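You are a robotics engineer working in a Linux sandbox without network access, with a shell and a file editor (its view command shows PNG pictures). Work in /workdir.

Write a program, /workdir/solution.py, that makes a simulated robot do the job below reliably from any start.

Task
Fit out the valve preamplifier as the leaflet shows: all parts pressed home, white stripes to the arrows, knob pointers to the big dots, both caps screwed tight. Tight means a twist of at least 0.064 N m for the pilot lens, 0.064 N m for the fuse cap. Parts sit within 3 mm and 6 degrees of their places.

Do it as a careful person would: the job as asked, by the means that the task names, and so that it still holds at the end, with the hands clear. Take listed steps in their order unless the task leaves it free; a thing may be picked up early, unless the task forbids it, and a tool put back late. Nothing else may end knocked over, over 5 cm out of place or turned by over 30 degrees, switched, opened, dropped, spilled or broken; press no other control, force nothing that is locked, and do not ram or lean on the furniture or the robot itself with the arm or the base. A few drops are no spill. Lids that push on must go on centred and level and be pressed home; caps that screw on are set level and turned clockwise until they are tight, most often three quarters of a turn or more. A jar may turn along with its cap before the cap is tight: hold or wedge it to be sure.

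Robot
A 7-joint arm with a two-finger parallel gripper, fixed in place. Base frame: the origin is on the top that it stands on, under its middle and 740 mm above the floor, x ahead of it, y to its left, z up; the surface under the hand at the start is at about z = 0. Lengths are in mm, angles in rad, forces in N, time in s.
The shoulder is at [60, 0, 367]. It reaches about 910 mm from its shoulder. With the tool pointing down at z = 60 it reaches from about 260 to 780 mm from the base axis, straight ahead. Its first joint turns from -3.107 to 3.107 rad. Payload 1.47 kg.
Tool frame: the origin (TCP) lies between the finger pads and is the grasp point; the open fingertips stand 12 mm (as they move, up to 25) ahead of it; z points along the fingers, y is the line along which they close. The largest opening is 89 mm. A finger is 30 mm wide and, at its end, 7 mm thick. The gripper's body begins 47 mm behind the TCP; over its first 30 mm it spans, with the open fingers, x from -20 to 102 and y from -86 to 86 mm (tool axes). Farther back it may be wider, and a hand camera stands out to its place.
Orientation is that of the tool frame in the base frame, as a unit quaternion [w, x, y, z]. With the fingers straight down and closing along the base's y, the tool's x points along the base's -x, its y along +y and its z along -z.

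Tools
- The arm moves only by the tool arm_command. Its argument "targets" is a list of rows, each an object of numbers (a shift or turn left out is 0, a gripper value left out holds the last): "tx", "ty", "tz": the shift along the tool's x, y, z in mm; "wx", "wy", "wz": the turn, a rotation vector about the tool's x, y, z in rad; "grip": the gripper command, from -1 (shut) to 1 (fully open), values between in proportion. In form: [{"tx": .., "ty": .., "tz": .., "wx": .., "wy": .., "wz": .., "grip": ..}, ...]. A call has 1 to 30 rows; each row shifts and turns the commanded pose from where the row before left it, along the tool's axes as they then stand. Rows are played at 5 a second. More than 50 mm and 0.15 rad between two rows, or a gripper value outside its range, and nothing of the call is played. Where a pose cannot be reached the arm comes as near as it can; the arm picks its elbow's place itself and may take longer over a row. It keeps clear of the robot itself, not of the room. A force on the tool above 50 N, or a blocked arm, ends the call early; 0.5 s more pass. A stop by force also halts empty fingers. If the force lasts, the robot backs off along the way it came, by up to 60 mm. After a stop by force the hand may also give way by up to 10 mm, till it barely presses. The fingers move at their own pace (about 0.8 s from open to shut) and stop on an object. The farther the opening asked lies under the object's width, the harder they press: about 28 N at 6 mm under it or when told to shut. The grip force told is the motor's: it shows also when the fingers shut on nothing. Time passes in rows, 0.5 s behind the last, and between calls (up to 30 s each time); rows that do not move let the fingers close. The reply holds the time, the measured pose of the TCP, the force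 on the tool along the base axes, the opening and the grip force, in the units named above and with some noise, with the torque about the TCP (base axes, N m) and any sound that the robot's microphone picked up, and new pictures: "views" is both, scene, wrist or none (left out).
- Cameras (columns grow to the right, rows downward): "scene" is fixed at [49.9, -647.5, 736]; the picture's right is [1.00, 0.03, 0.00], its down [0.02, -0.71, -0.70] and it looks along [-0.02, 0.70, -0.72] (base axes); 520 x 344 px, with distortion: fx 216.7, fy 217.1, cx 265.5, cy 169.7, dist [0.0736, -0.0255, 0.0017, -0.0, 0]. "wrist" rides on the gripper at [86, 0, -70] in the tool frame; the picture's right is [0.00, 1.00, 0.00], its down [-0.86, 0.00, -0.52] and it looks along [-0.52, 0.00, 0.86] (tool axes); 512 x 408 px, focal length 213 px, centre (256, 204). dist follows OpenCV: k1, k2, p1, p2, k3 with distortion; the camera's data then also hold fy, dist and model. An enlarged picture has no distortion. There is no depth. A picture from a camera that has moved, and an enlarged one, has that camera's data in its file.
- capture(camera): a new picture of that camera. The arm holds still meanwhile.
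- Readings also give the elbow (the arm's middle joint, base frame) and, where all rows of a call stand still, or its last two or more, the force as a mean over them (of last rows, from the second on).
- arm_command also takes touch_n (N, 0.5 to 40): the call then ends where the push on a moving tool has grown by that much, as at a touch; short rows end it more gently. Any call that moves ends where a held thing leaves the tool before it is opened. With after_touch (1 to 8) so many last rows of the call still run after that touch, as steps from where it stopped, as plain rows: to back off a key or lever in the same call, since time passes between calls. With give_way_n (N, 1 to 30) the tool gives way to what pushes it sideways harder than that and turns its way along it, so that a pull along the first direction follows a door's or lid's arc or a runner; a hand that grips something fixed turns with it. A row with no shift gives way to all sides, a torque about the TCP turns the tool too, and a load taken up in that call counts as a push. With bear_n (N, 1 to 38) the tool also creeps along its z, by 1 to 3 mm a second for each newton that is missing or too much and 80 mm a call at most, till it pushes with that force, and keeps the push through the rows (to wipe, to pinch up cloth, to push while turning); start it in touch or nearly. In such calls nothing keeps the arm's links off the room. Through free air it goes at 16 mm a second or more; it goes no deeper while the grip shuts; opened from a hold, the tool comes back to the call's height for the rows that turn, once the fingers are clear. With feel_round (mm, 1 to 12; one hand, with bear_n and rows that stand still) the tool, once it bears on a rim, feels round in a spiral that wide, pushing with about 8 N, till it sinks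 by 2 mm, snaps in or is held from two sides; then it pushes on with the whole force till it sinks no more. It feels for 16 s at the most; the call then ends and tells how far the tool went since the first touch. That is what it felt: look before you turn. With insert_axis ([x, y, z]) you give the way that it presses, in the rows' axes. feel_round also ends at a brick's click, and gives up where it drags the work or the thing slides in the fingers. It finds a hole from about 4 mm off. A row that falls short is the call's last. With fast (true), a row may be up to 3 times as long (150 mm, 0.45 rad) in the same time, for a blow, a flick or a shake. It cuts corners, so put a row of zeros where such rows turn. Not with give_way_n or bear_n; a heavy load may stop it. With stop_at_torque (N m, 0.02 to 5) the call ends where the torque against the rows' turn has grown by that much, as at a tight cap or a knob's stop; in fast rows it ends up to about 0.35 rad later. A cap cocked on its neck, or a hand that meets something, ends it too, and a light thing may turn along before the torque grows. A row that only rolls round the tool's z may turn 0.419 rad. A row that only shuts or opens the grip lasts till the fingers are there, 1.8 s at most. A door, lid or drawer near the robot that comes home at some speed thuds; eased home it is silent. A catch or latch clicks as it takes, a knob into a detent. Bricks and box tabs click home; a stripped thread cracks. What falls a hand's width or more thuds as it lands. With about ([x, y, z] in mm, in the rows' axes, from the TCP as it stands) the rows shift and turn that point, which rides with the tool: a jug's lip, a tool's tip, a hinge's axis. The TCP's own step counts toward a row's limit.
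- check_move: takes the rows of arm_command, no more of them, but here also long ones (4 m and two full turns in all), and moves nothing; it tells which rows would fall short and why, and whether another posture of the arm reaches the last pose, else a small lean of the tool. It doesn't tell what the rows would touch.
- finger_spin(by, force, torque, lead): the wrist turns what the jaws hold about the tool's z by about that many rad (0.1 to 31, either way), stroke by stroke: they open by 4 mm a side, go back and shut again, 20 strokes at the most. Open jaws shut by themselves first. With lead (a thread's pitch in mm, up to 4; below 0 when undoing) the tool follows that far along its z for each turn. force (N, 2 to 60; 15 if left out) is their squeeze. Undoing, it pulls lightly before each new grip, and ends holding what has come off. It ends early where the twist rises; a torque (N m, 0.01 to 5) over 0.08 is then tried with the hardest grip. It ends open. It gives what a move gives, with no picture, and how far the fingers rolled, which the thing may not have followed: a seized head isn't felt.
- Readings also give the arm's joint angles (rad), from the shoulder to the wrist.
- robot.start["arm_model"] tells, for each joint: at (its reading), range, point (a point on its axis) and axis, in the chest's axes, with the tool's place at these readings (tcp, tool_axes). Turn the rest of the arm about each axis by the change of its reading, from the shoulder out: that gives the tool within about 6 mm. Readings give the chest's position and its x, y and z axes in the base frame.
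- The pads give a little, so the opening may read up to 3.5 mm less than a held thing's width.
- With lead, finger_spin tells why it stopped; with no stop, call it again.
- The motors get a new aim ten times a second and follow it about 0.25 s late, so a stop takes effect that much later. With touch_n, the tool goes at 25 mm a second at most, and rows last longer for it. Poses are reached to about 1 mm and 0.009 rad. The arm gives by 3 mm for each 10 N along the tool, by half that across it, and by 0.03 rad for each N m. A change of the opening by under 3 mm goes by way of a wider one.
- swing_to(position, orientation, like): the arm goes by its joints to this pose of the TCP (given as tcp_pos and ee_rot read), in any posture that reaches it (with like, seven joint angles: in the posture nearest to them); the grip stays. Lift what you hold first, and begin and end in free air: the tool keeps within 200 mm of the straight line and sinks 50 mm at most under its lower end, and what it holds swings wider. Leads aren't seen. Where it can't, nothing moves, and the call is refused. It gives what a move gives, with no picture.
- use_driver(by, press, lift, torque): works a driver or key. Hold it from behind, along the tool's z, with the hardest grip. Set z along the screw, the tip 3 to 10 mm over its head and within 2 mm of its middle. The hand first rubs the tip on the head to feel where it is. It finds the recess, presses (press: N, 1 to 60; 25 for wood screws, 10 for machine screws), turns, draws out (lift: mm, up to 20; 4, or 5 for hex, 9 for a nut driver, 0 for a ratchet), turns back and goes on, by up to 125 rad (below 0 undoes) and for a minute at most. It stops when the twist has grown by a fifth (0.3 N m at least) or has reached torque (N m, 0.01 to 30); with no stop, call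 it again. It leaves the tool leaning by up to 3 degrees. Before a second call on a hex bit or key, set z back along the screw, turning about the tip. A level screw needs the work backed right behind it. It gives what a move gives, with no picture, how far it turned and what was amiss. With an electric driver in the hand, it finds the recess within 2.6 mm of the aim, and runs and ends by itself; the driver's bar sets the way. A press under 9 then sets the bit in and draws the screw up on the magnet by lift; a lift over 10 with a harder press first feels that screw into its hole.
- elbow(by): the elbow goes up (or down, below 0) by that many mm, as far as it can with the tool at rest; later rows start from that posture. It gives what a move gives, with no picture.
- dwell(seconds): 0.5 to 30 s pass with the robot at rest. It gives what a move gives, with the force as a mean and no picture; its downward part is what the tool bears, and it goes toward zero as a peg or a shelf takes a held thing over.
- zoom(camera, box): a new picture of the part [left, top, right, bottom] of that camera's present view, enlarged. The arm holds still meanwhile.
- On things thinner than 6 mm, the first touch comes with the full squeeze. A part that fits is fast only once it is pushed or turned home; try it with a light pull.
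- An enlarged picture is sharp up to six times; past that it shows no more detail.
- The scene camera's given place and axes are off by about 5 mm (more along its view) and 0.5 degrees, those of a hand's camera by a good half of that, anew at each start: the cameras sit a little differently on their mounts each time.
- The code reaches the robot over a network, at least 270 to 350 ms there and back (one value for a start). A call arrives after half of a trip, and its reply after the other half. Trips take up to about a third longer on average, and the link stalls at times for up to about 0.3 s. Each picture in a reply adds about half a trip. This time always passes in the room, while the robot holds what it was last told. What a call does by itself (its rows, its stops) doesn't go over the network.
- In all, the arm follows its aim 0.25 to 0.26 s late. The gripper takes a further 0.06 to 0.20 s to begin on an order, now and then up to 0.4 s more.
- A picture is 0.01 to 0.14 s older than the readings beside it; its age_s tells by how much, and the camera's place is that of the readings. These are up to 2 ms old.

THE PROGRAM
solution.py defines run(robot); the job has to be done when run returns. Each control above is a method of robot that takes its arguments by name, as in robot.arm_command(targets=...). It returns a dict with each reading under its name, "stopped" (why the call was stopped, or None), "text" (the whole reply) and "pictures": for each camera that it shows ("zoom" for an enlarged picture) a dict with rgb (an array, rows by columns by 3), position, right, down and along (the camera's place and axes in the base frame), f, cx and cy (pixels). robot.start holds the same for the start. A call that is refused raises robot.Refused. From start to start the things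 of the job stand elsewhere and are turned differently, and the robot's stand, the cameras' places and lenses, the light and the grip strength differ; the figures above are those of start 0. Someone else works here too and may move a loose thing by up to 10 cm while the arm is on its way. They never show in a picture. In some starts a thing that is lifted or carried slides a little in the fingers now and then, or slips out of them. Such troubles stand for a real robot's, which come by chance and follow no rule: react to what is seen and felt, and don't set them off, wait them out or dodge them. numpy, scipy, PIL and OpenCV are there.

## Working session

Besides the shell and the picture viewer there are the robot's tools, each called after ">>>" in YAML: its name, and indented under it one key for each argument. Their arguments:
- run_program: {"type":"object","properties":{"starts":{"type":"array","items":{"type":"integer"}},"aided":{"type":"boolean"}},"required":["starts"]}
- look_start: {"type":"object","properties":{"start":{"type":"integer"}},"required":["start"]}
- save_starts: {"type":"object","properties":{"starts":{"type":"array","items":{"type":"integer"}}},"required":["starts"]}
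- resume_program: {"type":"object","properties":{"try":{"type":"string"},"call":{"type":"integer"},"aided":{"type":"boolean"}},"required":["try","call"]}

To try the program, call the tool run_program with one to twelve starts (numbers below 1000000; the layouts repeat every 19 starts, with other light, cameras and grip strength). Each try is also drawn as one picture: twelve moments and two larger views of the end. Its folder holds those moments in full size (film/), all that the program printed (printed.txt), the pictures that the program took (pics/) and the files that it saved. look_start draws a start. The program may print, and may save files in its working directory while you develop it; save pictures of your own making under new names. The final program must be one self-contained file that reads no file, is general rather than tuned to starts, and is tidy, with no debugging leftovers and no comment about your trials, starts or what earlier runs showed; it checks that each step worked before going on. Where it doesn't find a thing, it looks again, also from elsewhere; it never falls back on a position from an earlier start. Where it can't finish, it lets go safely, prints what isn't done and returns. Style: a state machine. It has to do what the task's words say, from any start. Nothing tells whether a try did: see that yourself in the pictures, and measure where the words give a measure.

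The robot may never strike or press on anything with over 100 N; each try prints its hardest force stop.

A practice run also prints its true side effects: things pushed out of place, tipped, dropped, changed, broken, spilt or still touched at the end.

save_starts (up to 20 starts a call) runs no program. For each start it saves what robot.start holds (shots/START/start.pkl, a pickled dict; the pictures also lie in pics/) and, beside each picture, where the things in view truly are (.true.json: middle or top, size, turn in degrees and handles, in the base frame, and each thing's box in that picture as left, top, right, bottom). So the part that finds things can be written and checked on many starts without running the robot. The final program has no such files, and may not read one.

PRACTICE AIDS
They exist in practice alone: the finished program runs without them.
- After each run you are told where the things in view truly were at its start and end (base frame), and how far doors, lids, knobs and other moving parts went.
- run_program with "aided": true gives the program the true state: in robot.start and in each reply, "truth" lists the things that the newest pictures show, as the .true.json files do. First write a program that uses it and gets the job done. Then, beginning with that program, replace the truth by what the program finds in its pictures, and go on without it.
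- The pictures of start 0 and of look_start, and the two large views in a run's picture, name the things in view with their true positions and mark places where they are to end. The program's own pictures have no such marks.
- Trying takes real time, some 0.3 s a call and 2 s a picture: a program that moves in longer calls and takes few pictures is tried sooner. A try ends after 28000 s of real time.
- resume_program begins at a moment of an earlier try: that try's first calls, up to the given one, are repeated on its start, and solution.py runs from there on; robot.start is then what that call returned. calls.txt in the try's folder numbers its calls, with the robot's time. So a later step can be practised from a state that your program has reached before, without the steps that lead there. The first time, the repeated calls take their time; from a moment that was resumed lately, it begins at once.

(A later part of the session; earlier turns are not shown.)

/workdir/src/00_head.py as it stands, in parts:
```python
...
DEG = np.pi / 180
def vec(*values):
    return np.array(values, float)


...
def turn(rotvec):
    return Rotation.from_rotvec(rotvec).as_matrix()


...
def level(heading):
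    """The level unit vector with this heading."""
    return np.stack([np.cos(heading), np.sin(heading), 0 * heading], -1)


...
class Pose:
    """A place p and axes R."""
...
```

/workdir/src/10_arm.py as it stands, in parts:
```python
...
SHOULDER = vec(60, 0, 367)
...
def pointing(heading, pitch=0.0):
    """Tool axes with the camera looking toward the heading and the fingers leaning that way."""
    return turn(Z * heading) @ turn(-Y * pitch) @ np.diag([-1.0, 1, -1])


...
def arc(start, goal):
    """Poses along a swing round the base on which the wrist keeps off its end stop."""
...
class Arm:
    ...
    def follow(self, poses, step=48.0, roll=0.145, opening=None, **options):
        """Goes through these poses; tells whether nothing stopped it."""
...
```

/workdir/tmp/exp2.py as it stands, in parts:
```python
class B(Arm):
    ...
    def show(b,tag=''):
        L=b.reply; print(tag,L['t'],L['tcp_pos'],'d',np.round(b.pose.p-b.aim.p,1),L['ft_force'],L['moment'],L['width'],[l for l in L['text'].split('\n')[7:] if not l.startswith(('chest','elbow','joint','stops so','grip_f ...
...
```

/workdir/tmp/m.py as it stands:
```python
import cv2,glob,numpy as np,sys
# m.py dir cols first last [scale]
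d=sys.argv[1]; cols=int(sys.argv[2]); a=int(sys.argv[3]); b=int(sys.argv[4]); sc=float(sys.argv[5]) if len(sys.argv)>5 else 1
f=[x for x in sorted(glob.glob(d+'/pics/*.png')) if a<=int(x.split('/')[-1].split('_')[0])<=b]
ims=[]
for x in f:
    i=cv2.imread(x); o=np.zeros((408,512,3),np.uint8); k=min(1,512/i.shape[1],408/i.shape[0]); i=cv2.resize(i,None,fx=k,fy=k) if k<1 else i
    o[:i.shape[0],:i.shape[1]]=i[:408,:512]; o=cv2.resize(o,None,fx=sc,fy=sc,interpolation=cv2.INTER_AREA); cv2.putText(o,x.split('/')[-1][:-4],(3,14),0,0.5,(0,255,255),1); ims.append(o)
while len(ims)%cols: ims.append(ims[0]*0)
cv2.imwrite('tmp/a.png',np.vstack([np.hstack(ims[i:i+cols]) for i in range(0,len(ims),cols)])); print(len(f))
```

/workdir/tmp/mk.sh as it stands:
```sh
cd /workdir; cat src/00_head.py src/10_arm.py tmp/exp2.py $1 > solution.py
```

```bash
cd /workdir; cut -c1-330 runs/012_start3/printed.txt;  python3 tmp/m.py runs/012_start3 5 1 999 0.7
```

```text
[399.9 497.1 736.5] [-0.0282 -0.8163 -0.5769] [-0.9994  0.0345  0.    ]
pose 1.5 [330.4, -248.8, 400.1] d [0.4 1.2 0.1] [-0.2, 0.5, 0.0] [0.0, 0.0, 0.02] 50.2 []
[0.01, 0.046, 0.977, 0.208]
pose 3.9 [329.9, -249.1, 400.4] d [-0.1  0.9  0.4] [0.4, 0.2, 0.2] [0.0, 0.0, -0.04] 12.3 []
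[0.009, 0.046, 0.977, 0.209]
pose 7.8 [330.4, -249.6, 400.0] d [0.4 0.4 0. ] [0.1, -0.4, -0.5] [-0.01, 0.01, 0.0] 50.1 []
[0.155, -0.658, 0.723, 0.14]
pose 9.9 [330.4, -249.5, 399.9] d [ 0.4  0.5 -0.1] [-0.7, 0.1, -0.4] [0.01, 0.01, 0.04] 12.1 []
[0.154, -0.657, 0.724, 0.14]
pose 13.8 [329.9, -249.4, 400.1] d [-0.1  0.6  0.1] [0.1, 0.6, -0.1] [-0.01, 0.0, 0.0] 50.2 []
[-0.209, 0.977, -0.045, 0.009]
pose 20.2 [330.0, -250.1, 400.4] d [ 0.  -0.1  0.4] [-0.4, -0.5, 1.0] [0.01, -0.01, 0.04] 50.2 []
[0.089, -0.33, 0.921, 0.187]
real 17.96664047241211
short shut 38.8 [691.5, 93.8, 70.0] d [-0.5 -0.2  0.5] [0.1, -0.2, -0.3] [0.01, 0.04, 0.01] 28.1 []
short up 40.9 [690.8, 94.4, 190.7] d [-1.2  0.4  1.2] [0.3, 0.0, 0.0] [-0.02, 0.02, 0.0] 28.1 []
yaw 25 off 0.0 over 47.6 [487.1, -182.5, 144.0] d [-0.3 -0.1  0.5] [1.0, -0.4, 0.1] [0.01, -0.01, 0.0] 28.1 []
yaw 25 off 0.0 touch 49.6 [488.2, -182.7, 138.6] d [0. 0. 0.] [-0.2, -0.4, 0.4] [0.02, 0.02, 0.04] 28.1 ["stopped in row 5: the force on the tool changed by as much as was asked; the commanded pose now lies on the row's line, as far along as the tool got"]
yaw 12 off 0.0 over 51.5 [487.4, -181.8, 143.2] d [-0.1  0.6 -0.3] [-0.4, 0.3, -0.3] [-0.04, 0.05, 0.03] 28.1 []
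yaw 12 off 0.0 touch 54.3 [488.0, -182.9, 126.2] d [0. 0. 0.] [3.8, -2.8, -0.7] [-0.01, 0.01, 0.03] 28.1 ['heard: snap', "stopped in row 8: the force on the tool changed by as much as was asked; the commanded pose now lies on the row's line, as far along as the tool got"]
  pull 56.1 [488.0, -182.9, 126.2] d [ 0.   0.  -1.5] [3.8, -3.0, -2.1] [0.01, 0.01, 0.05] 28.1 []
  pull 57.3 [488.0, -182.9, 126.2] d [ 0.  0. -3.] [6.7, -4.2, -5.7] [0.07, 0.13, 0.11] 28.1 []
  pull 58.4 [487.7, -182.6, 129.8] d [-0.3  0.3 -0.9] [5.4, -2.2, -2.2] [-0.19, -0.25, -0.05] 28.1 ['heard: pop']
yaw 0 off 3.5 over 59.7 [482.0, -181.6, 142.4] d [-1.9  0.8 -1.1] [0.5, -0.3, 0.4] [0.01, 0.01, 0.02] 28.1 []
yaw 0 off 3.5 touch 61.6 [483.6, -181.7, 140.1] d [0. 0. 0.] [0.1, -0.5, 0.2] [-0.01, 0.03, 0.02] 28.1 ["stopped in row 5: the force on the tool changed by as much as was asked; the commanded pose now lies on the row's line, as far along as the tool got"]
yaw 0 off 2.2 over 63.4 [484.6, -181.5, 143.1] d [-0.6  0.9 -0.4] [-0.6, 0.0, -0.9] [-0.01, -0.01, 0.01] 28.1 []
yaw 0 off 2.2 touch 65.9 [487.8, -183.2, 126.1] d [ 2.6 -0.8  4.6] [4.2, -1.6, 5.7] [0.06, 0.12, -0.04] 28.1 ['heard: snap']
  pull 67.7 [487.8, -183.2, 126.1] d [ 2.6 -0.8  3.1] [2.3, -0.5, 6.0] [0.02, 0.12, 0.01] 28.1 []
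  pull 68.8 [487.8, -183.2, 126.1] d [ 2.6 -0.8  1.6] [5.7, -1.7, 0.1] [-0.02, -0.05, 0.0] 28.1 []
  pull 69.9 [487.7, -183.2, 126.1] d [ 2.4 -0.8  0.1] [9.2, -2.3, -1.4] [0.06, 0.34, -0.1] 28.1 []
  pull 71.0 [487.7, -183.2, 126.1] d [ 2.4 -0.8 -1.4] [6.0, -2.7, -3.4] [0.0, -0.01, -0.04] 28.1 []
  pull 72.2 [487.7, -183.2, 126.1] d [ 2.4 -0.8 -2.9] [9.7, -3.9, -9.0] [-0.12, -0.24, 0.03] 28.1 []
  pull 73.3 [487.1, -183.0, 130.9] d [ 1.9 -0.6  0.4] [4.1, -1.0, 0.6] [-0.04, -0.26, 0.0] 28.1 ['heard: pop']
yaw 7 off 0.0 over 74.6 [486.3, -182.5, 143.1] d [-1.1 -0.1 -0.4] [-0.1, -0.9, 0.6] [-0.01, 0.02, 0.0] 28.1 []
yaw 7 off 0.0 touch 77.0 [488.1, -183.0, 126.3] d [ 0.7 -0.6  4.8] [-1.5, -0.8, 9.8] [0.0, -0.04, 0.01] 28.1 ['heard: snap']
  pull 78.7 [488.0, -183.0, 126.3] d [ 0.6 -0.6  3.3] [-0.4, -1.0, 7.1] [0.01, -0.06, -0.01] 28.1 []
  pull 79.9 [488.0, -183.0, 126.3] d [ 0.6 -0.6  1.8] [0.9, -0.5, 4.9] [-0.01, -0.03, -0.01] 28.1 []
  pull 81.1 [488.0, -183.0, 126.3] d [ 0.6 -0.6  0.3] [3.3, -2.6, 0.4] [-0.04, -0.15, 0.03] 28.1 []
  pull 82.2 [488.0, -183.0, 126.3] d [ 0.6 -0.6 -1.2] [5.2, -3.2, -3.9] [-0.07, -0.15, 0.03] 28.1 []
  pull 83.4 [487.9, -183.0, 126.3] d [ 0.4 -0.6 -2.7] [6.9, -2.6, -7.3] [-0.07, -0.15, 0.02] 28.1 []
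  pull 84.5 [488.0, -183.0, 126.3] d [ 0.6 -0.6 -4.2] [6.9, -3.9, -8.9] [-0.11, -0.25, 0.01] 28.1 []
  pull 85.6 [488.0, -182.5, 131.6] d [ 0.6 -0.1 -0.4] [2.6, -1.9, -0.1] [-0.03, -0.15, -0.01] 28.1 ['heard: pop']
right over 86.8 [486.2, -182.5, 142.4] d [-1.2 -0.1 -1.1] [-0.8, 0.3, -1.0] [-0.02, 0.0, 0.0] 28.1 []
right touch 89.5 [487.8, -183.0, 126.1] d [0. 0. 0.] [1.7, -0.8, -0.7] [0.05, 0.04, 0.02] 28.1 ['heard: snap', "stopped in row 8: the force on the tool changed by as much as was asked; the commanded pose now lies on the row's line, as far along as the tool got"]
real 100.36926054954529
bulb shut 103.9 [199.5, -289.2, 43.4] d [-2.3  2.5  1.4] [0.4, -0.2, -0.7] [0.02, 0.01, -0.02] 11.3 []
bulb up 106.0 [200.4, -289.8, 163.1] d [-1.4  1.9  1.1] [0.2, -1.0, 0.0] [0.0, 0.0, -0.01] 11.3 []
over 113.2 [621.2, -109.7, 115.5] d [-1.2  0.7  0.5] [0.2, -0.3, -0.1] [-0.03, 0.0, 0.03] 11.3 []
bulb touch 115.5 [621.1, -109.8, 111.1] d [0. 0. 0.] [0.3, 0.5, 0.4] [0.0, 0.01, -0.01] 11.3 ["stopped in row 4: the force on the tool changed by as much as was asked; the commanded pose now lies on the row's line, as far along as the tool got"]
felt 119.1 [623.1, -108.1, 97.3] d [0. 0. 0.] [-1.0, 0.6, 0.9] [-0.03, -0.03, 0.06] 10.7 ['the tool went since the first touch: [0.4, 1.5, -13.3]', 'heard: snap', 'stopped in row 3: it sank and bears again, or is held from two sides; the commanded pose is now the measured one']
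fuse shut 134.5 [274.7, 33.2, 51.0] d [0.7 0.2 0.5] [-0.7, -0.5, 1.0] [0.02, 0.0, 0.02] 6.5 []
fuse up 136.4 [274.7, 33.8, 170.8] d [0.7 0.8 0.3] [0.0, -0.4, 0.8] [0.0, -0.01, 0.01] 6.5 []
fuse touch 143.7 [353.2, -110.8, 123.2] d [0. 0. 0.] [-0.6, 0.0, 0.7] [-0.01, -0.03, 0.01] 6.5 ["stopped in row 5: the force on the tool changed by as much as was asked; the commanded pose now lies on the row's line, as far along as the tool got"]
felt 159.4 [352.5, -110.1, 99.2] d [0. 0. 0.] [-1.3, 0.8, 3.0] [-0.03, 0.01, -0.02] 6.5 ['the tool went since the first touch: [-1.4, 1.1, -5.6]', 'stopped in row 3: the force on the tool passed its limit at 50 N (the readings are from after the stop); the commanded pose is now the measured one']
top 166.3 [353.8, -110.9, 110.3] d [0. 0. 0.] [-0.2, 0.1, 1.2] [0.0, 0.04, -0.01] 0.1 ["stopped in row 10: the force on the tool changed by as much as was asked; the commanded pose now lies on the row's line, as far along as the tool got"]
knob shut 178.1 [357.5, -22.1, 31.2] d [-1.5  0.9  0.2] [-0.8, -0.4, -0.3] [0.02, 0.01, 0.02] 22.1 []
knob up 180.0 [356.6, -22.5, 151.6] d [-2.4  0.5  0.6] [0.2, -0.7, 0.1] [0.01, -0.03, -0.01] 22.1 []
knob over 185.0 [458.6, -110.3, 105.1] d [-1.8  0.1 -0.4] [-0.5, -0.5, -0.1] [0.01, -0.02, 0.01] 22.1 []
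knob touch 186.8 [459.1, -110.5, 101.6] d [0. 0. 0.] [0.1, -0.7, 0.7] [-0.02, 0.02, -0.01] 22.1 ["stopped in row 4: the force on the tool changed by as much as was asked; the commanded pose now lies on the row's line, as far along as the tool got"]
twist 188.4 [459.0, -110.1, 101.6] d [-0.1  0.4  0. ] [1.0, -0.2, 0.4] [-0.01, 0.01, -0.03] 22.1 []
twist 189.5 [459.1, -110.0, 101.6] d [0.  0.5 0. ] [-0.3, 0.8, -0.1] [0.03, 0.01, -0.01] 22.1 []
twist 190.8 [459.0, -110.4, 101.6] d [-0.1  0.1  0. ] [-0.1, 0.7, 0.0] [0.01, -0.02, -0.01] 22.1 []
  pull 192.5 [459.3, -110.1, 102.3] d [ 0.2  0.4 -0.8] [-0.3, 0.3, -0.3] [0.01, 0.0, 0.01] 22.1 []
knob over 193.9 [460.7, -109.9, 104.8] d [ 0.2  0.5 -0.7] [0.2, 1.0, 0.3] [-0.02, 0.04, 0.0] 22.1 []
knob touch 195.7 [460.6, -110.2, 101.1] d [0. 0. 0.] [-0.3, -0.9, 1.4] [-0.02, 0.0, -0.02] 22.1 ["stopped in row 4: the force on the tool changed by as much as was asked; the commanded pose now lies on the row's line, as far along as the tool got"]
real 224.52998447418213
23
```

```bash
cd /workdir && ls runs/012_start3/pics | grep png | tr '\n' ' '; python3 - <<'E'
import cv2,glob,numpy as np
f=[x for x in sorted(glob.glob('runs/012_start3/pics/*zoom.png'))]
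g=lambda i:(255*(i/255.)**.55).astype(np.uint8)
ims=[g(cv2.imread(x)) for x in f]
print([i.shape for i in ims[:7]])
a=[cv2.resize(i,(640,420)) for i in ims[:6]]
cv2.imwrite('tmp/b.png',np.vstack([np.hstack(a[:3]),np.hstack(a[3:])]))
b=[cv2.resize(i,None,fx=.75,fy=.75) for i in ims[11:]]; b+=[b[0]*0]*(10-len(b))
cv2.imwrite('tmp/a.png',np.vstack([np.hstack(b[:5]),np.hstack(b[5:10])]))
E
```

```text
000_scene.png 000_wrist.png 002_zoom.png 004_zoom.png 007_zoom.png 009_zoom.png 012_zoom.png 015_zoom.png 030_zoom.png 034_zoom.png 041_zoom.png 045_zoom.png 055_zoom.png 068_zoom.png 080_zoom.png 082_zoom.png 084_zoom.png 087_zoom.png 090_zoom.png 100_zoom.png 109_zoom.png 120_zoom.png 125_zoom.png 129_zoom.png 133_zoom.png [(347, 520, 3), (347, 520, 3), (347, 520, 3), (347, 520, 3), (347, 520, 3), (347, 520, 3), (408, 512, 3)]
```

View /workdir/tmp/b.png

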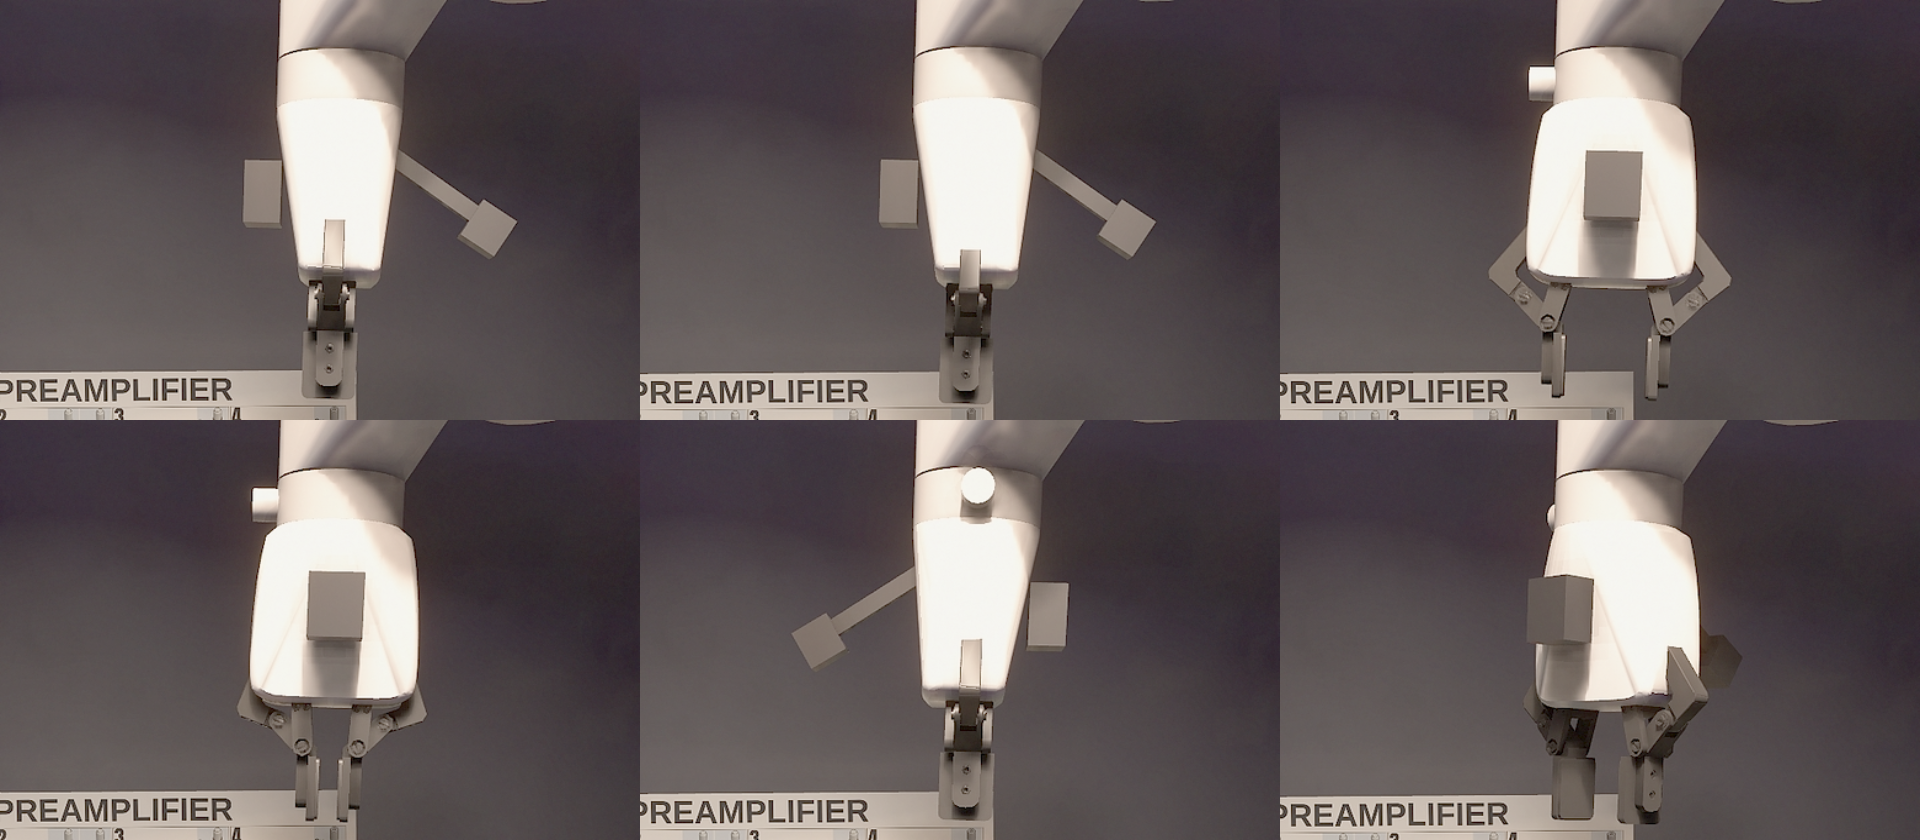

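View /workdir/tmp/a.png

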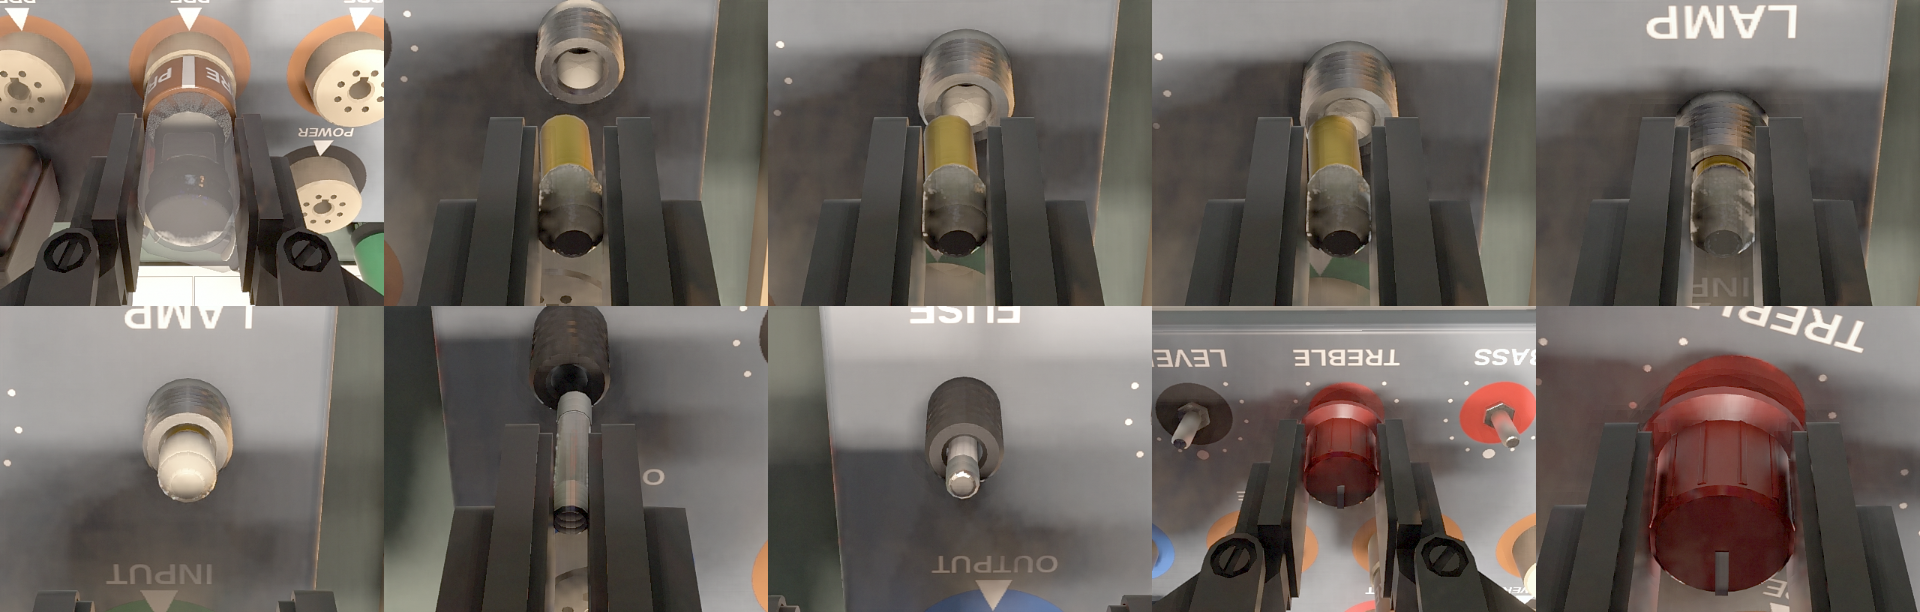

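```bash
cd /workdir
cat > tmp/e4.py <<'E'
import pickle
def run(robot):
    b=B(robot); T={}
    def note(r):
        for t in r.get('truth',[]): T[(t['name'],tuple(np.round(np.array(t.get('centre',t.get('top',[0,0,0])))/6)))]=t
    note(robot.start)
    for radius,roll,lean,sides in ((420,90,10,np.linspace(-115,95,11)),(330,270,0,np.linspace(115,-95,8))):
        for side in sides*DEG:
            g=Pose(SHOULDER*vec(1,1,0)+radius*level(side)+340*Z,turn(Z*side)@turn(-Y*lean*DEG)@pointing(roll*DEG))
            if not b.follow(arc(b.aim,g)): b.show('STOP')
            for box in ([0,0,256,230],[256,0,512,230]):
                r=robot.zoom(camera='wrist',box=box); note(r)
    print(r['pictures']['zoom']['rgb'].shape,len(T))
    pickle.dump(list(T.values()),open('truth.pk','wb'))
E
sh tmp/mk.sh tmp/e4.py
```

```text
(no output)
```

>>> run_program:
  starts: [19,20,21,22,23,24,25,26,27,28]
  aided: true

```text
start 19: the program ran to its end; ended at 77 s after 60 calls; force stops 0; side effects: none; picture: runs/013_start19/film.png
truly, at the start (base frame, mm): preamplifier chassis middle [437.0, 162.0, 56.0], turned 137.0 degrees; short glass valve middle [801.0, 371.0, 15.0], turned -37.0 degrees; short glass valve middle [491.0, 317.0, 15.0], turned 47.0 degrees; short glass valve middle [712.0, 89.0, 39.0], turned 74.0 degrees; tall glass valve middle [854.0, 274.0, 19.0], turned 178.0 degrees; tall glass valve middle [795.0, 200.0, 18.0], turned 0.0 degrees; rectifier glass valve middle [649.0, 70.0, 47.0], turned -49.0 degrees; input transformer middle [741.0, 426.0, 18.0], turned -50.0 degrees; output transformer middle [439.0, 375.0, 35.0], turned 67.0 degrees; valve shield middle [576.0, -30.0, 43.0], turned -89.0 degrees; valve shield middle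 [309.0, -283.0, 43.0], turned -78.0 degrees; valve shield middle [67.0, -170.0, 43.0], turned -156.0 degrees; pointer knob middle [413.0, -121.0, 10.0], turned 43.0 degrees; pointer knob middle [327.0, -31.0, 10.0], turned 176.0 degrees; pointer knob middle [335.0, -218.0, 10.0], turned -42.0 degrees; pointer knob middle [421.0, -188.0, 10.0], turned 96.0 degrees
truly, at the end (base frame, mm): preamplifier chassis middle [437.0, 162.0, 56.0], turned 137.0 degrees; cartridge fuse middle [184.0, -2.0, 16.0], turned 41.0 degrees; short glass valve middle [801.0, 371.0, 15.0], turned -37.0 degrees; short glass valve middle [491.0, 317.0, 15.0], turned 47.0 degrees; short glass valve middle [712.0, 89.0, 39.0], turned 74.0 degrees; tall glass valve middle [854.0, 274.0, 19.0], turned 178.0 degrees; tall glass valve middle [795.0, 200.0, 18.0], turned 0.0 degrees; rectifier glass valve middle [649.0, 70.0, 47.0], turned -49.0 degrees; input transformer middle [741.0, 426.0, 18.0], turned -50.0 degrees; output transformer middle [439.0, 375.0, 35.0], turned 67.0 degrees; valve shield middle [576.0, -30.0, 43.0], turned -89.0 degrees; valve shield middle [309.0, -283.0, 43.0], turned -78.0 degrees; valve shield middle [67.0, -170.0, 43.0], turned -156.0 degrees; pointer knob middle [413.0, -121.0, 10.0], turned 43.0 degrees; pointer knob middle [327.0, -31.0, 10.0], turned 176.0 degrees; pointer knob middle [335.0, -218.0, 10.0], turned -42.0 degrees
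(408, 512, 3) 17

start 20: the program ran to its end; ended at 79 s after 60 calls; force stops 0; side effects: none; picture: runs/013_start20/film.png
truly, at the start (base frame, mm): preamplifier chassis middle [275.0, 390.0, 56.0], turned -90.0 degrees; short glass valve middle [136.0, 799.0, 39.0], turned -99.0 degrees; short glass valve middle [80.0, 652.0, 39.0], turned -76.0 degrees; short glass valve middle [434.0, 677.0, 39.0], turned 20.0 degrees; tall glass valve middle [90.0, 556.0, 19.0], turned -13.0 degrees; tall glass valve middle [112.0, 483.0, 19.0], turned 116.0 degrees; rectifier glass valve middle [401.0, 600.0, 47.0], turned -83.0 degrees; input transformer middle [259.0, 604.0, 41.0], turned -61.0 degrees; output transformer middle [101.0, 360.0, 35.0], turned -119.0 degrees; valve shield middle [429.0, 371.0, 43.0], turned -111.0 degrees; valve shield middle [231.0, 118.0, 43.0], turned -34.0 degrees; valve shield middle [318.0, 173.0, 43.0], turned 156.0 degrees; pointer knob middle [307.0, 88.0, 10.0], turned -135.0 degrees; pointer knob middle [411.0, -47.0, 10.0], turned 77.0 degrees; pointer knob middle [432.0, 165.0, 10.0], turned -25.0 degrees; pointer knob middle [280.0, -67.0, 10.0], turned 97.0 degrees
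truly, at the end (base frame, mm): preamplifier chassis middle [275.0, 390.0, 56.0], turned -90.0 degrees; short glass valve middle [136.0, 799.0, 39.0], turned -99.0 degrees; short glass valve middle [80.0, 652.0, 39.0], turned -76.0 degrees; short glass valve middle [434.0, 677.0, 39.0], turned 20.0 degrees; tall glass valve middle [90.0, 556.0, 19.0], turned -13.0 degrees; tall glass valve middle [112.0, 483.0, 19.0], turned 116.0 degrees; rectifier glass valve middle [401.0, 600.0, 47.0], turned -83.0 degrees; input transformer middle [259.0, 604.0, 41.0], turned -61.0 degrees; output transformer middle [101.0, 360.0, 35.0], turned -119.0 degrees; valve shield middle [429.0, 371.0, 43.0], turned -111.0 degrees; valve shield middle [231.0, 118.0, 43.0], turned -34.0 degrees; valve shield middle [318.0, 173.0, 43.0], turned 156.0 degrees; pointer knob middle [307.0, 88.0, 10.0], turned -135.0 degrees; pointer knob middle [411.0, -47.0, 10.0], turned 77.0 degrees; pointer knob middle [432.0, 165.0, 10.0], turned -25.0 degrees; pointer knob middle [280.0, -67.0, 10.0], turned 97.0 degrees
(408, 512, 3) 17

start 21: the program ran to its end; ended at 78 s after 60 calls; force stops 0; side effects: none; picture: runs/013_start21/film.png
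truly, at the start (base frame, mm): preamplifier chassis middle [255.0, 355.0, 56.0], turned -92.0 degrees; short glass valve middle [151.0, 684.0, 39.0], turned -158.0 degrees; short glass valve middle [441.0, 584.0, 39.0], turned -23.0 degrees; short glass valve middle [102.0, 485.0, 39.0], turned 177.0 degrees; tall glass valve middle [447.0, 499.0, 19.0], turned -176.0 degrees; tall glass valve middle [112.0, 587.0, 19.0], turned -46.0 degrees; rectifier glass valve middle [-1.0, 579.0, 47.0], turned 149.0 degrees; input transformer middle [485.0, 654.0, 35.0], turned -73.0 degrees; output transformer middle [470.0, 719.0, 35.0], turned -148.0 degrees; valve shield middle [422.0, 395.0, 43.0], turned -165.0 degrees; valve shield middle [389.0, 14.0, 43.0], turned -49.0 degrees; valve shield middle [524.0, 9.0, 43.0], turned 132.0 degrees; pointer knob middle [326.0, -69.0, 10.0], turned 81.0 degrees; pointer knob middle [46.0, 383.0, 10.0], turned -14.0 degrees; pointer knob middle [345.0, 148.0, 10.0], turned 49.0 degrees; pointer knob middle [393.0, 275.0, 10.0], turned 85.0 degrees
truly, at the end (base frame, mm): preamplifier chassis middle [255.0, 355.0, 56.0], turned -92.0 degrees; short glass valve middle [151.0, 684.0, 39.0], turned -158.0 degrees; short glass valve middle [441.0, 584.0, 39.0], turned -23.0 degrees; short glass valve middle [102.0, 485.0, 39.0], turned 177.0 degrees; tall glass valve middle [447.0, 499.0, 19.0], turned -176.0 degrees; tall glass valve middle [112.0, 587.0, 19.0], turned -46.0 degrees; rectifier glass valve middle [-1.0, 579.0, 47.0], turned 149.0 degrees; input transformer middle [485.0, 654.0, 35.0], turned -73.0 degrees; output transformer middle [470.0, 719.0, 35.0], turned -148.0 degrees; valve shield middle [422.0,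 395.0, 43.0], turned -165.0 degrees; valve shield middle [389.0, 14.0, 43.0], turned -49.0 degrees; valve shield middle [524.0, 9.0, 43.0], turned 132.0 degrees; pointer knob middle [326.0, -69.0, 10.0], turned 81.0 degrees; pointer knob middle [46.0, 383.0, 10.0], turned -14.0 degrees; pointer knob middle [345.0, 148.0, 10.0], turned 49.0 degrees; pointer knob middle [393.0, 275.0, 10.0], turned 85.0 degrees
(408, 512, 3) 17

start 22: the program ran to its end; ended at 61 s after 58 calls; force stops 0; side effects: none; picture: runs/013_start22/film.png
truly, at the start (base frame, mm): preamplifier chassis middle [488.0, -177.0, 56.0], turned 180.0 degrees; cartridge fuse middle [274.0, 33.0, 16.0], turned -7.0 degrees; short glass valve middle [802.0, 8.0, 39.0], turned -166.0 degrees; short glass valve middle [692.0, 94.0, 39.0], turned 151.0 degrees; short glass valve middle [830.0, -249.0, 45.0], turned -17.0 degrees; tall glass valve middle [806.0, -339.0, 19.0], turned 100.0 degrees; tall glass valve middle [502.0, -334.0, 19.0], turned 67.0 degrees; rectifier glass valve middle [877.0, -42.0, 47.0], turned -114.0 degrees; input transformer middle [611.0, -337.0, 35.0], turned 133.0 degrees; output transformer middle [621.0, 75.0, 35.0], turned -109.0 degrees; valve shield middle [222.0, -235.0, 43.0], turned -164.0 degrees; valve shield middle [358.0, -334.0, 43.0], turned -142.0 degrees; valve shield middle [228.0, -465.0, 43.0], turned -89.0 degrees; pointer knob middle [165.0, -77.0, 10.0], turned 57.0 degrees; pointer knob middle [359.0, -23.0, 10.0], turned 63.0 degrees; pointer knob middle [493.0, 49.0, 10.0], turned -137.0 degrees
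truly, at the end (base frame, mm): preamplifier chassis middle [488.0, -177.0, 56.0], turned 180.0 degrees; short glass valve middle [802.0, 8.0, 39.0], turned -166.0 degrees; short glass valve middle [692.0, 94.0, 39.0], turned 151.0 degrees; short glass valve middle [830.0, -249.0, 45.0], turned -17.0 degrees; tall glass valve middle [806.0, -339.0, 19.0], turned 100.0 degrees; tall glass valve middle [502.0, -334.0, 19.0], turned 67.0 degrees; rectifier glass valve middle [877.0, -42.0, 47.0], turned -114.0 degrees; input transformer middle [611.0, -337.0, 35.0], turned 133.0 degrees; output transformer middle [621.0, 75.0, 35.0], turned -109.0 degrees; valve shield middle [222.0, -235.0, 43.0], turned -164.0 degrees; valve shield middle [358.0, -334.0, 43.0], turned -142.0 degrees; valve shield middle [228.0, -465.0, 43.0], turned -89.0 degrees; pointer knob middle [165.0, -77.0, 10.0], turned 57.0 degrees; pointer knob middle [359.0, -23.0, 10.0], turned 63.0 degrees; pointer knob middle [493.0, 49.0, 10.0], turned -137.0 degrees; pointer knob middle [44.0, -236.0, 10.0], turned 35.0 degrees
(408, 512, 3) 16

start 23: the program ran to its end; ended at 77 s after 60 calls; force stops 0; side effects: none; picture: runs/013_start23/film.png
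truly, at the start (base frame, mm): preamplifier chassis middle [275.0, 390.0, 56.0], turned -90.0 degrees; short glass valve middle [109.0, 572.0, 39.0], turned -89.0 degrees; short glass valve middle [258.0, 757.0, 45.0], turned -45.0 degrees; short glass valve middle [58.0, 657.0, 39.0], turned -163.0 degrees; tall glass valve middle [442.0, 711.0, 19.0], turned 43.0 degrees; tall glass valve middle [413.0, 482.0, 19.0], turned -155.0 degrees; rectifier glass valve middle [428.0, 550.0, 47.0], turned -57.0 degrees; input transformer middle [23.0, 773.0, 35.0], turned -6.0 degrees; output transformer middle [99.0, 358.0, 35.0], turned -178.0 degrees; valve shield middle [290.0, 105.0, 43.0], turned -137.0 degrees; valve shield middle [362.0, 142.0, 43.0], turned -13.0 degrees; valve shield middle [431.0, 193.0, 43.0], turned 138.0 degrees; pointer knob middle [301.0, 22.0, 10.0], turned -68.0 degrees; pointer knob middle [493.0, 129.0, 10.0], turned 159.0 degrees; pointer knob middle [430.0, 304.0, 10.0], turned 121.0 degrees; pointer knob middle [502.0, 26.0, 10.0], turned 88.0 degrees
truly, at the end (base frame, mm): preamplifier chassis middle [275.0, 390.0, 56.0], turned -90.0 degrees; short glass valve middle [109.0, 572.0, 39.0], turned -89.0 degrees; short glass valve middle [258.0, 757.0, 45.0], turned -45.0 degrees; short glass valve middle [58.0, 657.0, 39.0], turned -163.0 degrees; tall glass valve middle [442.0, 711.0, 19.0], turned 43.0 degrees; tall glass valve middle [413.0, 482.0, 19.0], turned -155.0 degrees; rectifier glass valve middle [428.0, 550.0, 47.0], turned -57.0 degrees; input transformer middle [23.0, 773.0, 35.0], turned -6.0 degrees; output transformer middle [99.0, 358.0, 35.0], turned -178.0 degrees; valve shield middle [290.0, 105.0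, 43.0], turned -137.0 degrees; valve shield middle [362.0, 142.0, 43.0], turned -13.0 degrees; valve shield middle [431.0, 193.0, 43.0], turned 138.0 degrees; pointer knob middle [301.0, 22.0, 10.0], turned -68.0 degrees; pointer knob middle [493.0, 129.0, 10.0], turned 159.0 degrees; pointer knob middle [430.0, 304.0, 10.0], turned 121.0 degrees; pointer knob middle [502.0, 26.0, 10.0], turned 88.0 degrees
(408, 512, 3) 17

start 24: the program ran to its end; ended at 62 s after 58 calls; force stops 0; side effects: none; picture: runs/013_start24/film.png
truly, at the start (base frame, mm): preamplifier chassis middle [390.0, -275.0, 56.0], turned 180.0 degrees; cartridge fuse middle [218.0, -63.0, 16.0], turned -2.0 degrees; short glass valve middle [791.0, -371.0, 39.0], turned 142.0 degrees; short glass valve middle [464.0, -116.0, 39.0], turned -165.0 degrees; short glass valve middle [580.0, -95.0, 39.0], turned -106.0 degrees; tall glass valve middle [636.0, -484.0, 18.0], turned 33.0 degrees; tall glass valve middle [429.0, -449.0, 19.0], turned 83.0 degrees; rectifier glass valve middle [726.0, -490.0, 16.0], turned -108.0 degrees; input transformer middle [383.0, -88.0, 35.0], turned -14.0 degrees; output transformer middle [572.0, -24.0, 35.0], turned -155.0 degrees; valve shield middle [97.0, -516.0, 43.0], turned -69.0 degrees; valve shield middle [108.0, -380.0, 43.0], turned -7.0 degrees; valve shield middle [23.0, -187.0, 43.0], turned -125.0 degrees; pointer knob middle [182.0, -363.0, 10.0], turned -119.0 degrees; pointer knob middle [318.0, -103.0, 10.0], turned -34.0 degrees; pointer knob middle [312.0, -445.0, 10.0], turned 180.0 degrees
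truly, at the end (base frame, mm): preamplifier chassis middle [390.0, -275.0, 56.0], turned 180.0 degrees; cartridge fuse middle [218.0, -63.0, 16.0], turned -2.0 degrees; short glass valve middle [464.0, -116.0, 39.0], turned -165.0 degrees; short glass valve middle [580.0, -95.0, 39.0], turned -106.0 degrees; tall glass valve middle [636.0, -484.0, 18.0], turned 33.0 degrees; tall glass valve middle [429.0, -449.0, 19.0], turned 83.0 degrees; rectifier glass valve middle [726.0, -490.0, 16.0], turned -108.0 degrees; input transformer middle [383.0, -88.0, 35.0], turned -14.0 degrees; output transformer middle [572.0, -24.0, 35.0], turned -155.0 degrees; valve shield middle [97.0, -516.0, 43.0], turned -69.0 degrees; valve shield middle [108.0, -380.0, 43.0], turned -7.0 degrees; valve shield middle [23.0, -187.0, 43.0], turned -125.0 degrees; pointer knob middle [182.0, -363.0, 10.0], turned -119.0 degrees; pointer knob middle [318.0, -103.0, 10.0], turned -34.0 degrees; pointer knob middle [312.0, -445.0, 10.0], turned 180.0 degrees; pointer knob middle [11.0, -253.0, 10.0], turned -36.0 degrees
(408, 512, 3) 16

start 25: the program ran to its end; ended at 81 s after 60 calls; force stops 0; side effects: none; picture: runs/013_start25/film.png
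truly, at the start (base frame, mm): preamplifier chassis middle [208.0, 288.0, 56.0], turned -3.0 degrees; cartridge fuse middle [189.0, 120.0, 16.0], turned 85.0 degrees; short glass valve middle [128.0, 435.0, 39.0], turned 152.0 degrees; short glass valve middle [194.0, 690.0, 39.0], turned 56.0 degrees; short glass valve middle [18.0, 617.0, 39.0], turned 60.0 degrees; tall glass valve middle [397.0, 663.0, 19.0], turned -170.0 degrees; tall glass valve middle [370.0, 734.0, 20.0], turned -36.0 degrees; rectifier glass valve middle [275.0, 435.0, 47.0], turned 137.0 degrees; input transformer middle [426.0, 384.0, 35.0], turned -68.0 degrees; output transformer middle [105.0, 548.0, 35.0], turned 132.0 degrees; valve shield middle [389.0, 77.0, 43.0], turned -140.0 degrees; valve shield middle [422.0, 148.0, 43.0], turned 156.0 degrees; valve shield middle [258.0, 126.0, 43.0], turned -26.0 degrees; pointer knob middle [429.0, 291.0, 10.0], turned -84.0 degrees; pointer knob middle [399.0, -55.0, 10.0], turned -154.0 degrees; pointer knob middle [416.0, 220.0, 10.0], turned -80.0 degrees
truly, at the end (base frame, mm): preamplifier chassis middle [208.0, 288.0, 56.0], turned -3.0 degrees; short glass valve middle [128.0, 435.0, 39.0], turned 152.0 degrees; short glass valve middle [194.0, 690.0, 39.0], turned 56.0 degrees; short glass valve middle [18.0, 617.0, 39.0], turned 60.0 degrees; tall glass valve middle [397.0, 663.0, 19.0], turned -170.0 degrees; tall glass valve middle [370.0, 734.0, 20.0], turned -36.0 degrees; rectifier glass valve middle [275.0, 435.0, 47.0], turned 137.0 degrees; input transformer middle [426.0, 384.0, 35.0], turned -68.0 degrees; output transformer middle [105.0, 548.0, 35.0], turned 132.0 degrees; valve shield middle [389.0, 77.0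, 43.0], turned -140.0 degrees; valve shield middle [422.0, 148.0, 43.0], turned 156.0 degrees; valve shield middle [258.0, 126.0, 43.0], turned -26.0 degrees; pointer knob middle [429.0, 291.0, 10.0], turned -84.0 degrees; pointer knob middle [399.0, -55.0, 10.0], turned -154.0 degrees; pointer knob middle [416.0, 220.0, 10.0], turned -80.0 degrees; pointer knob middle [480.0, -65.0, 10.0], turned 179.0 degrees
(408, 512, 3) 16

start 26: the program ran to its end; ended at 76 s after 60 calls; force stops 0; side effects: none; picture: runs/013_start26/film.png
truly, at the start (base frame, mm): preamplifier chassis middle [286.0, 336.0, 56.0], turned -90.0 degrees; cartridge fuse middle [158.0, 67.0, 16.0], turned 102.0 degrees; short glass valve middle [72.0, 464.0, 39.0], turned 61.0 degrees; short glass valve middle [42.0, 660.0, 39.0], turned 107.0 degrees; short glass valve middle [127.0, 542.0, 39.0], turned 134.0 degrees; tall glass valve middle [284.0, 753.0, 18.0], turned 82.0 degrees; tall glass valve middle [474.0, 634.0, 19.0], turned -57.0 degrees; rectifier glass valve middle [121.0, 314.0, 47.0], turned -69.0 degrees; input transformer middle [477.0, 714.0, 35.0], turned 55.0 degrees; output transformer middle [62.0, 552.0, 35.0], turned -66.0 degrees; valve shield middle [433.0, 421.0, 43.0], turned 63.0 degrees; valve shield middle [401.0, -120.0, 43.0], turned 97.0 degrees; valve shield middle [439.0, 213.0, 43.0], turned -77.0 degrees; pointer knob middle [506.0, 53.0, 10.0], turned 83.0 degrees; pointer knob middle [429.0, -20.0, 10.0], turned -137.0 degrees; pointer knob middle [440.0, 144.0, 10.0], turned 74.0 degrees
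truly, at the end (base frame, mm): preamplifier chassis middle [286.0, 336.0, 56.0], turned -90.0 degrees; cartridge fuse middle [158.0, 67.0, 16.0], turned 102.0 degrees; short glass valve middle [72.0, 464.0, 39.0], turned 61.0 degrees; short glass valve middle [42.0, 660.0, 39.0], turned 107.0 degrees; short glass valve middle [127.0, 542.0, 39.0], turned 134.0 degrees; tall glass valve middle [284.0, 753.0, 18.0], turned 82.0 degrees; tall glass valve middle [474.0, 634.0, 19.0], turned -57.0 degrees; rectifier glass valve middle [121.0, 314.0, 47.0], turned -69.0 degrees; input transformer middle [477.0, 714.0, 35.0], turned 55.0 degrees; output transformer middle [62.0, 552.0, 35.0], turned -66.0 degrees; valve shield middle [433.0, 421.0, 43.0], turned 63.0 degrees; valve shield middle [401.0, -120.0, 43.0], turned 97.0 degrees; valve shield middle [439.0, 213.0, 43.0], turned -77.0 degrees; pointer knob middle [506.0, 53.0, 10.0], turned 83.0 degrees; pointer knob middle [429.0, -20.0, 10.0], turned -137.0 degrees; pointer knob middle [440.0, 144.0, 10.0], turned 74.0 degrees
(408, 512, 3) 16

start 27: the program ran to its end; ended at 65 s after 58 calls; force stops 0; side effects: none; picture: runs/013_start27/film.png
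truly, at the start (base frame, mm): preamplifier chassis middle [462.0, -146.0, 56.0], turned -135.0 degrees; short glass valve middle [445.0, 183.0, 39.0], turned -122.0 degrees; short glass valve middle [278.0, -98.0, 39.0], turned 118.0 degrees; tall glass valve middle [352.0, 3.0, 19.0], turned 100.0 degrees; tall glass valve middle [209.0, -10.0, 19.0], turned -171.0 degrees; rectifier glass valve middle [249.0, -213.0, 47.0], turned -133.0 degrees; input transformer middle [366.0, 236.0, 35.0], turned 129.0 degrees; output transformer middle [399.0, 43.0, 35.0], turned 146.0 degrees; valve shield middle [796.0, -231.0, 43.0], turned 19.0 degrees; valve shield middle [699.0, -412.0, 43.0], turned 118.0 degrees; valve shield middle [673.0, -146.0, 43.0], turned -10.0 degrees; pointer knob middle [603.0, -195.0, 10.0], turned 124.0 degrees; pointer knob middle [742.0, -194.0, 10.0], turned 81.0 degrees; pointer knob middle [722.0, -94.0, 10.0], turned -123.0 degrees; pointer knob middle [621.0, -267.0, 10.0], turned -112.0 degrees; pilot bulb middle [756.0, -118.0, 14.0], turned -56.0 degrees
truly, at the end (base frame, mm): preamplifier chassis middle [462.0, -146.0, 56.0], turned -135.0 degrees; short glass valve middle [445.0, 183.0, 39.0], turned -122.0 degrees; short glass valve middle [167.0, 209.0, 18.0], turned 54.0 degrees; short glass valve middle [278.0, -98.0, 39.0], turned 118.0 degrees; tall glass valve middle [352.0, 3.0, 19.0], turned 100.0 degrees; tall glass valve middle [209.0, -10.0, 19.0], turned -171.0 degrees; rectifier glass valve middle [249.0, -213.0, 47.0], turned -133.0 degrees; input transformer middle [366.0, 236.0, 35.0], turned 129.0 degrees; output transformer middle [399.0, 43.0, 35.0], turned 146.0 degrees; valve shield middle [796.0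, -231.0, 43.0], turned 19.0 degrees; valve shield middle [699.0, -412.0, 43.0], turned 118.0 degrees; valve shield middle [673.0, -146.0, 43.0], turned -10.0 degrees; pointer knob middle [603.0, -195.0, 10.0], turned 124.0 degrees; pointer knob middle [742.0, -194.0, 10.0], turned 81.0 degrees; pointer knob middle [722.0, -94.0, 10.0], turned -123.0 degrees; pointer knob middle [621.0, -267.0, 10.0], turned -112.0 degrees
(408, 512, 3) 18

start 28: the program ran to its end; ended at 67 s after 58 calls; force stops 0; side effects: none; picture: runs/013_start28/film.png
truly, at the start (base frame, mm): preamplifier chassis middle [335.0, -208.0, 56.0], turned 180.0 degrees; short glass valve middle [693.0, -393.0, 39.0], turned 62.0 degrees; short glass valve middle [635.0, -360.0, 39.0], turned -106.0 degrees; short glass valve middle [450.0, -379.0, 39.0], turned -121.0 degrees; tall glass valve middle [737.0, -292.0, 19.0], turned -4.0 degrees; tall glass valve middle [580.0, -395.0, 19.0], turned 0.0 degrees; rectifier glass valve middle [377.0, -371.0, 47.0], turned 154.0 degrees; input transformer middle [590.0, -12.0, 35.0], turned -50.0 degrees; output transformer middle [484.0, -34.0, 35.0], turned -91.0 degrees; valve shield middle [211.0, -39.0, 43.0], turned -79.0 degrees; valve shield middle [197.0, -376.0, 43.0], turned 32.0 degrees; valve shield middle [44.0, -317.0, 43.0], turned 83.0 degrees; pointer knob middle [-76.0, -489.0, 10.0], turned 153.0 degrees; pointer knob middle [338.0, -61.0, 10.0], turned -159.0 degrees; pointer knob middle [64.0, -258.0, 10.0], turned 101.0 degrees; pointer knob middle [135.0, -189.0, 10.0], turned -82.0 degrees
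truly, at the end (base frame, mm): preamplifier chassis middle [335.0, -208.0, 56.0], turned 180.0 degrees; short glass valve middle [693.0, -393.0, 39.0], turned 62.0 degrees; short glass valve middle [635.0, -360.0, 39.0], turned -106.0 degrees; short glass valve middle [450.0, -379.0, 39.0], turned -121.0 degrees; tall glass valve middle [737.0, -292.0, 19.0], turned -4.0 degrees; tall glass valve middle [580.0, -395.0, 19.0], turned 0.0 degrees; rectifier glass valve middle [377.0, -371.0, 47.0], turned 154.0 degrees; input transformer middle [590.0, -12.0, 35.0], turned -50.0 degrees; output transformer middle [484.0, -34.0, 35.0], turned -91.0 degrees; valve shield middle [211.0, -39.0, 43.0], turned -79.0 degrees; valve shield middle [197.0, -376.0, 43.0], turned 32.0 degrees; valve shield middle [44.0, -317.0, 43.0], turned 83.0 degrees; pointer knob middle [-76.0, -489.0, 10.0], turned 153.0 degrees; pointer knob middle [338.0, -61.0, 10.0], turned -159.0 degrees; pointer knob middle [64.0, -258.0, 10.0], turned 101.0 degrees; pointer knob middle [135.0, -189.0, 10.0], turned -82.0 degrees
(408, 512, 3) 17
```

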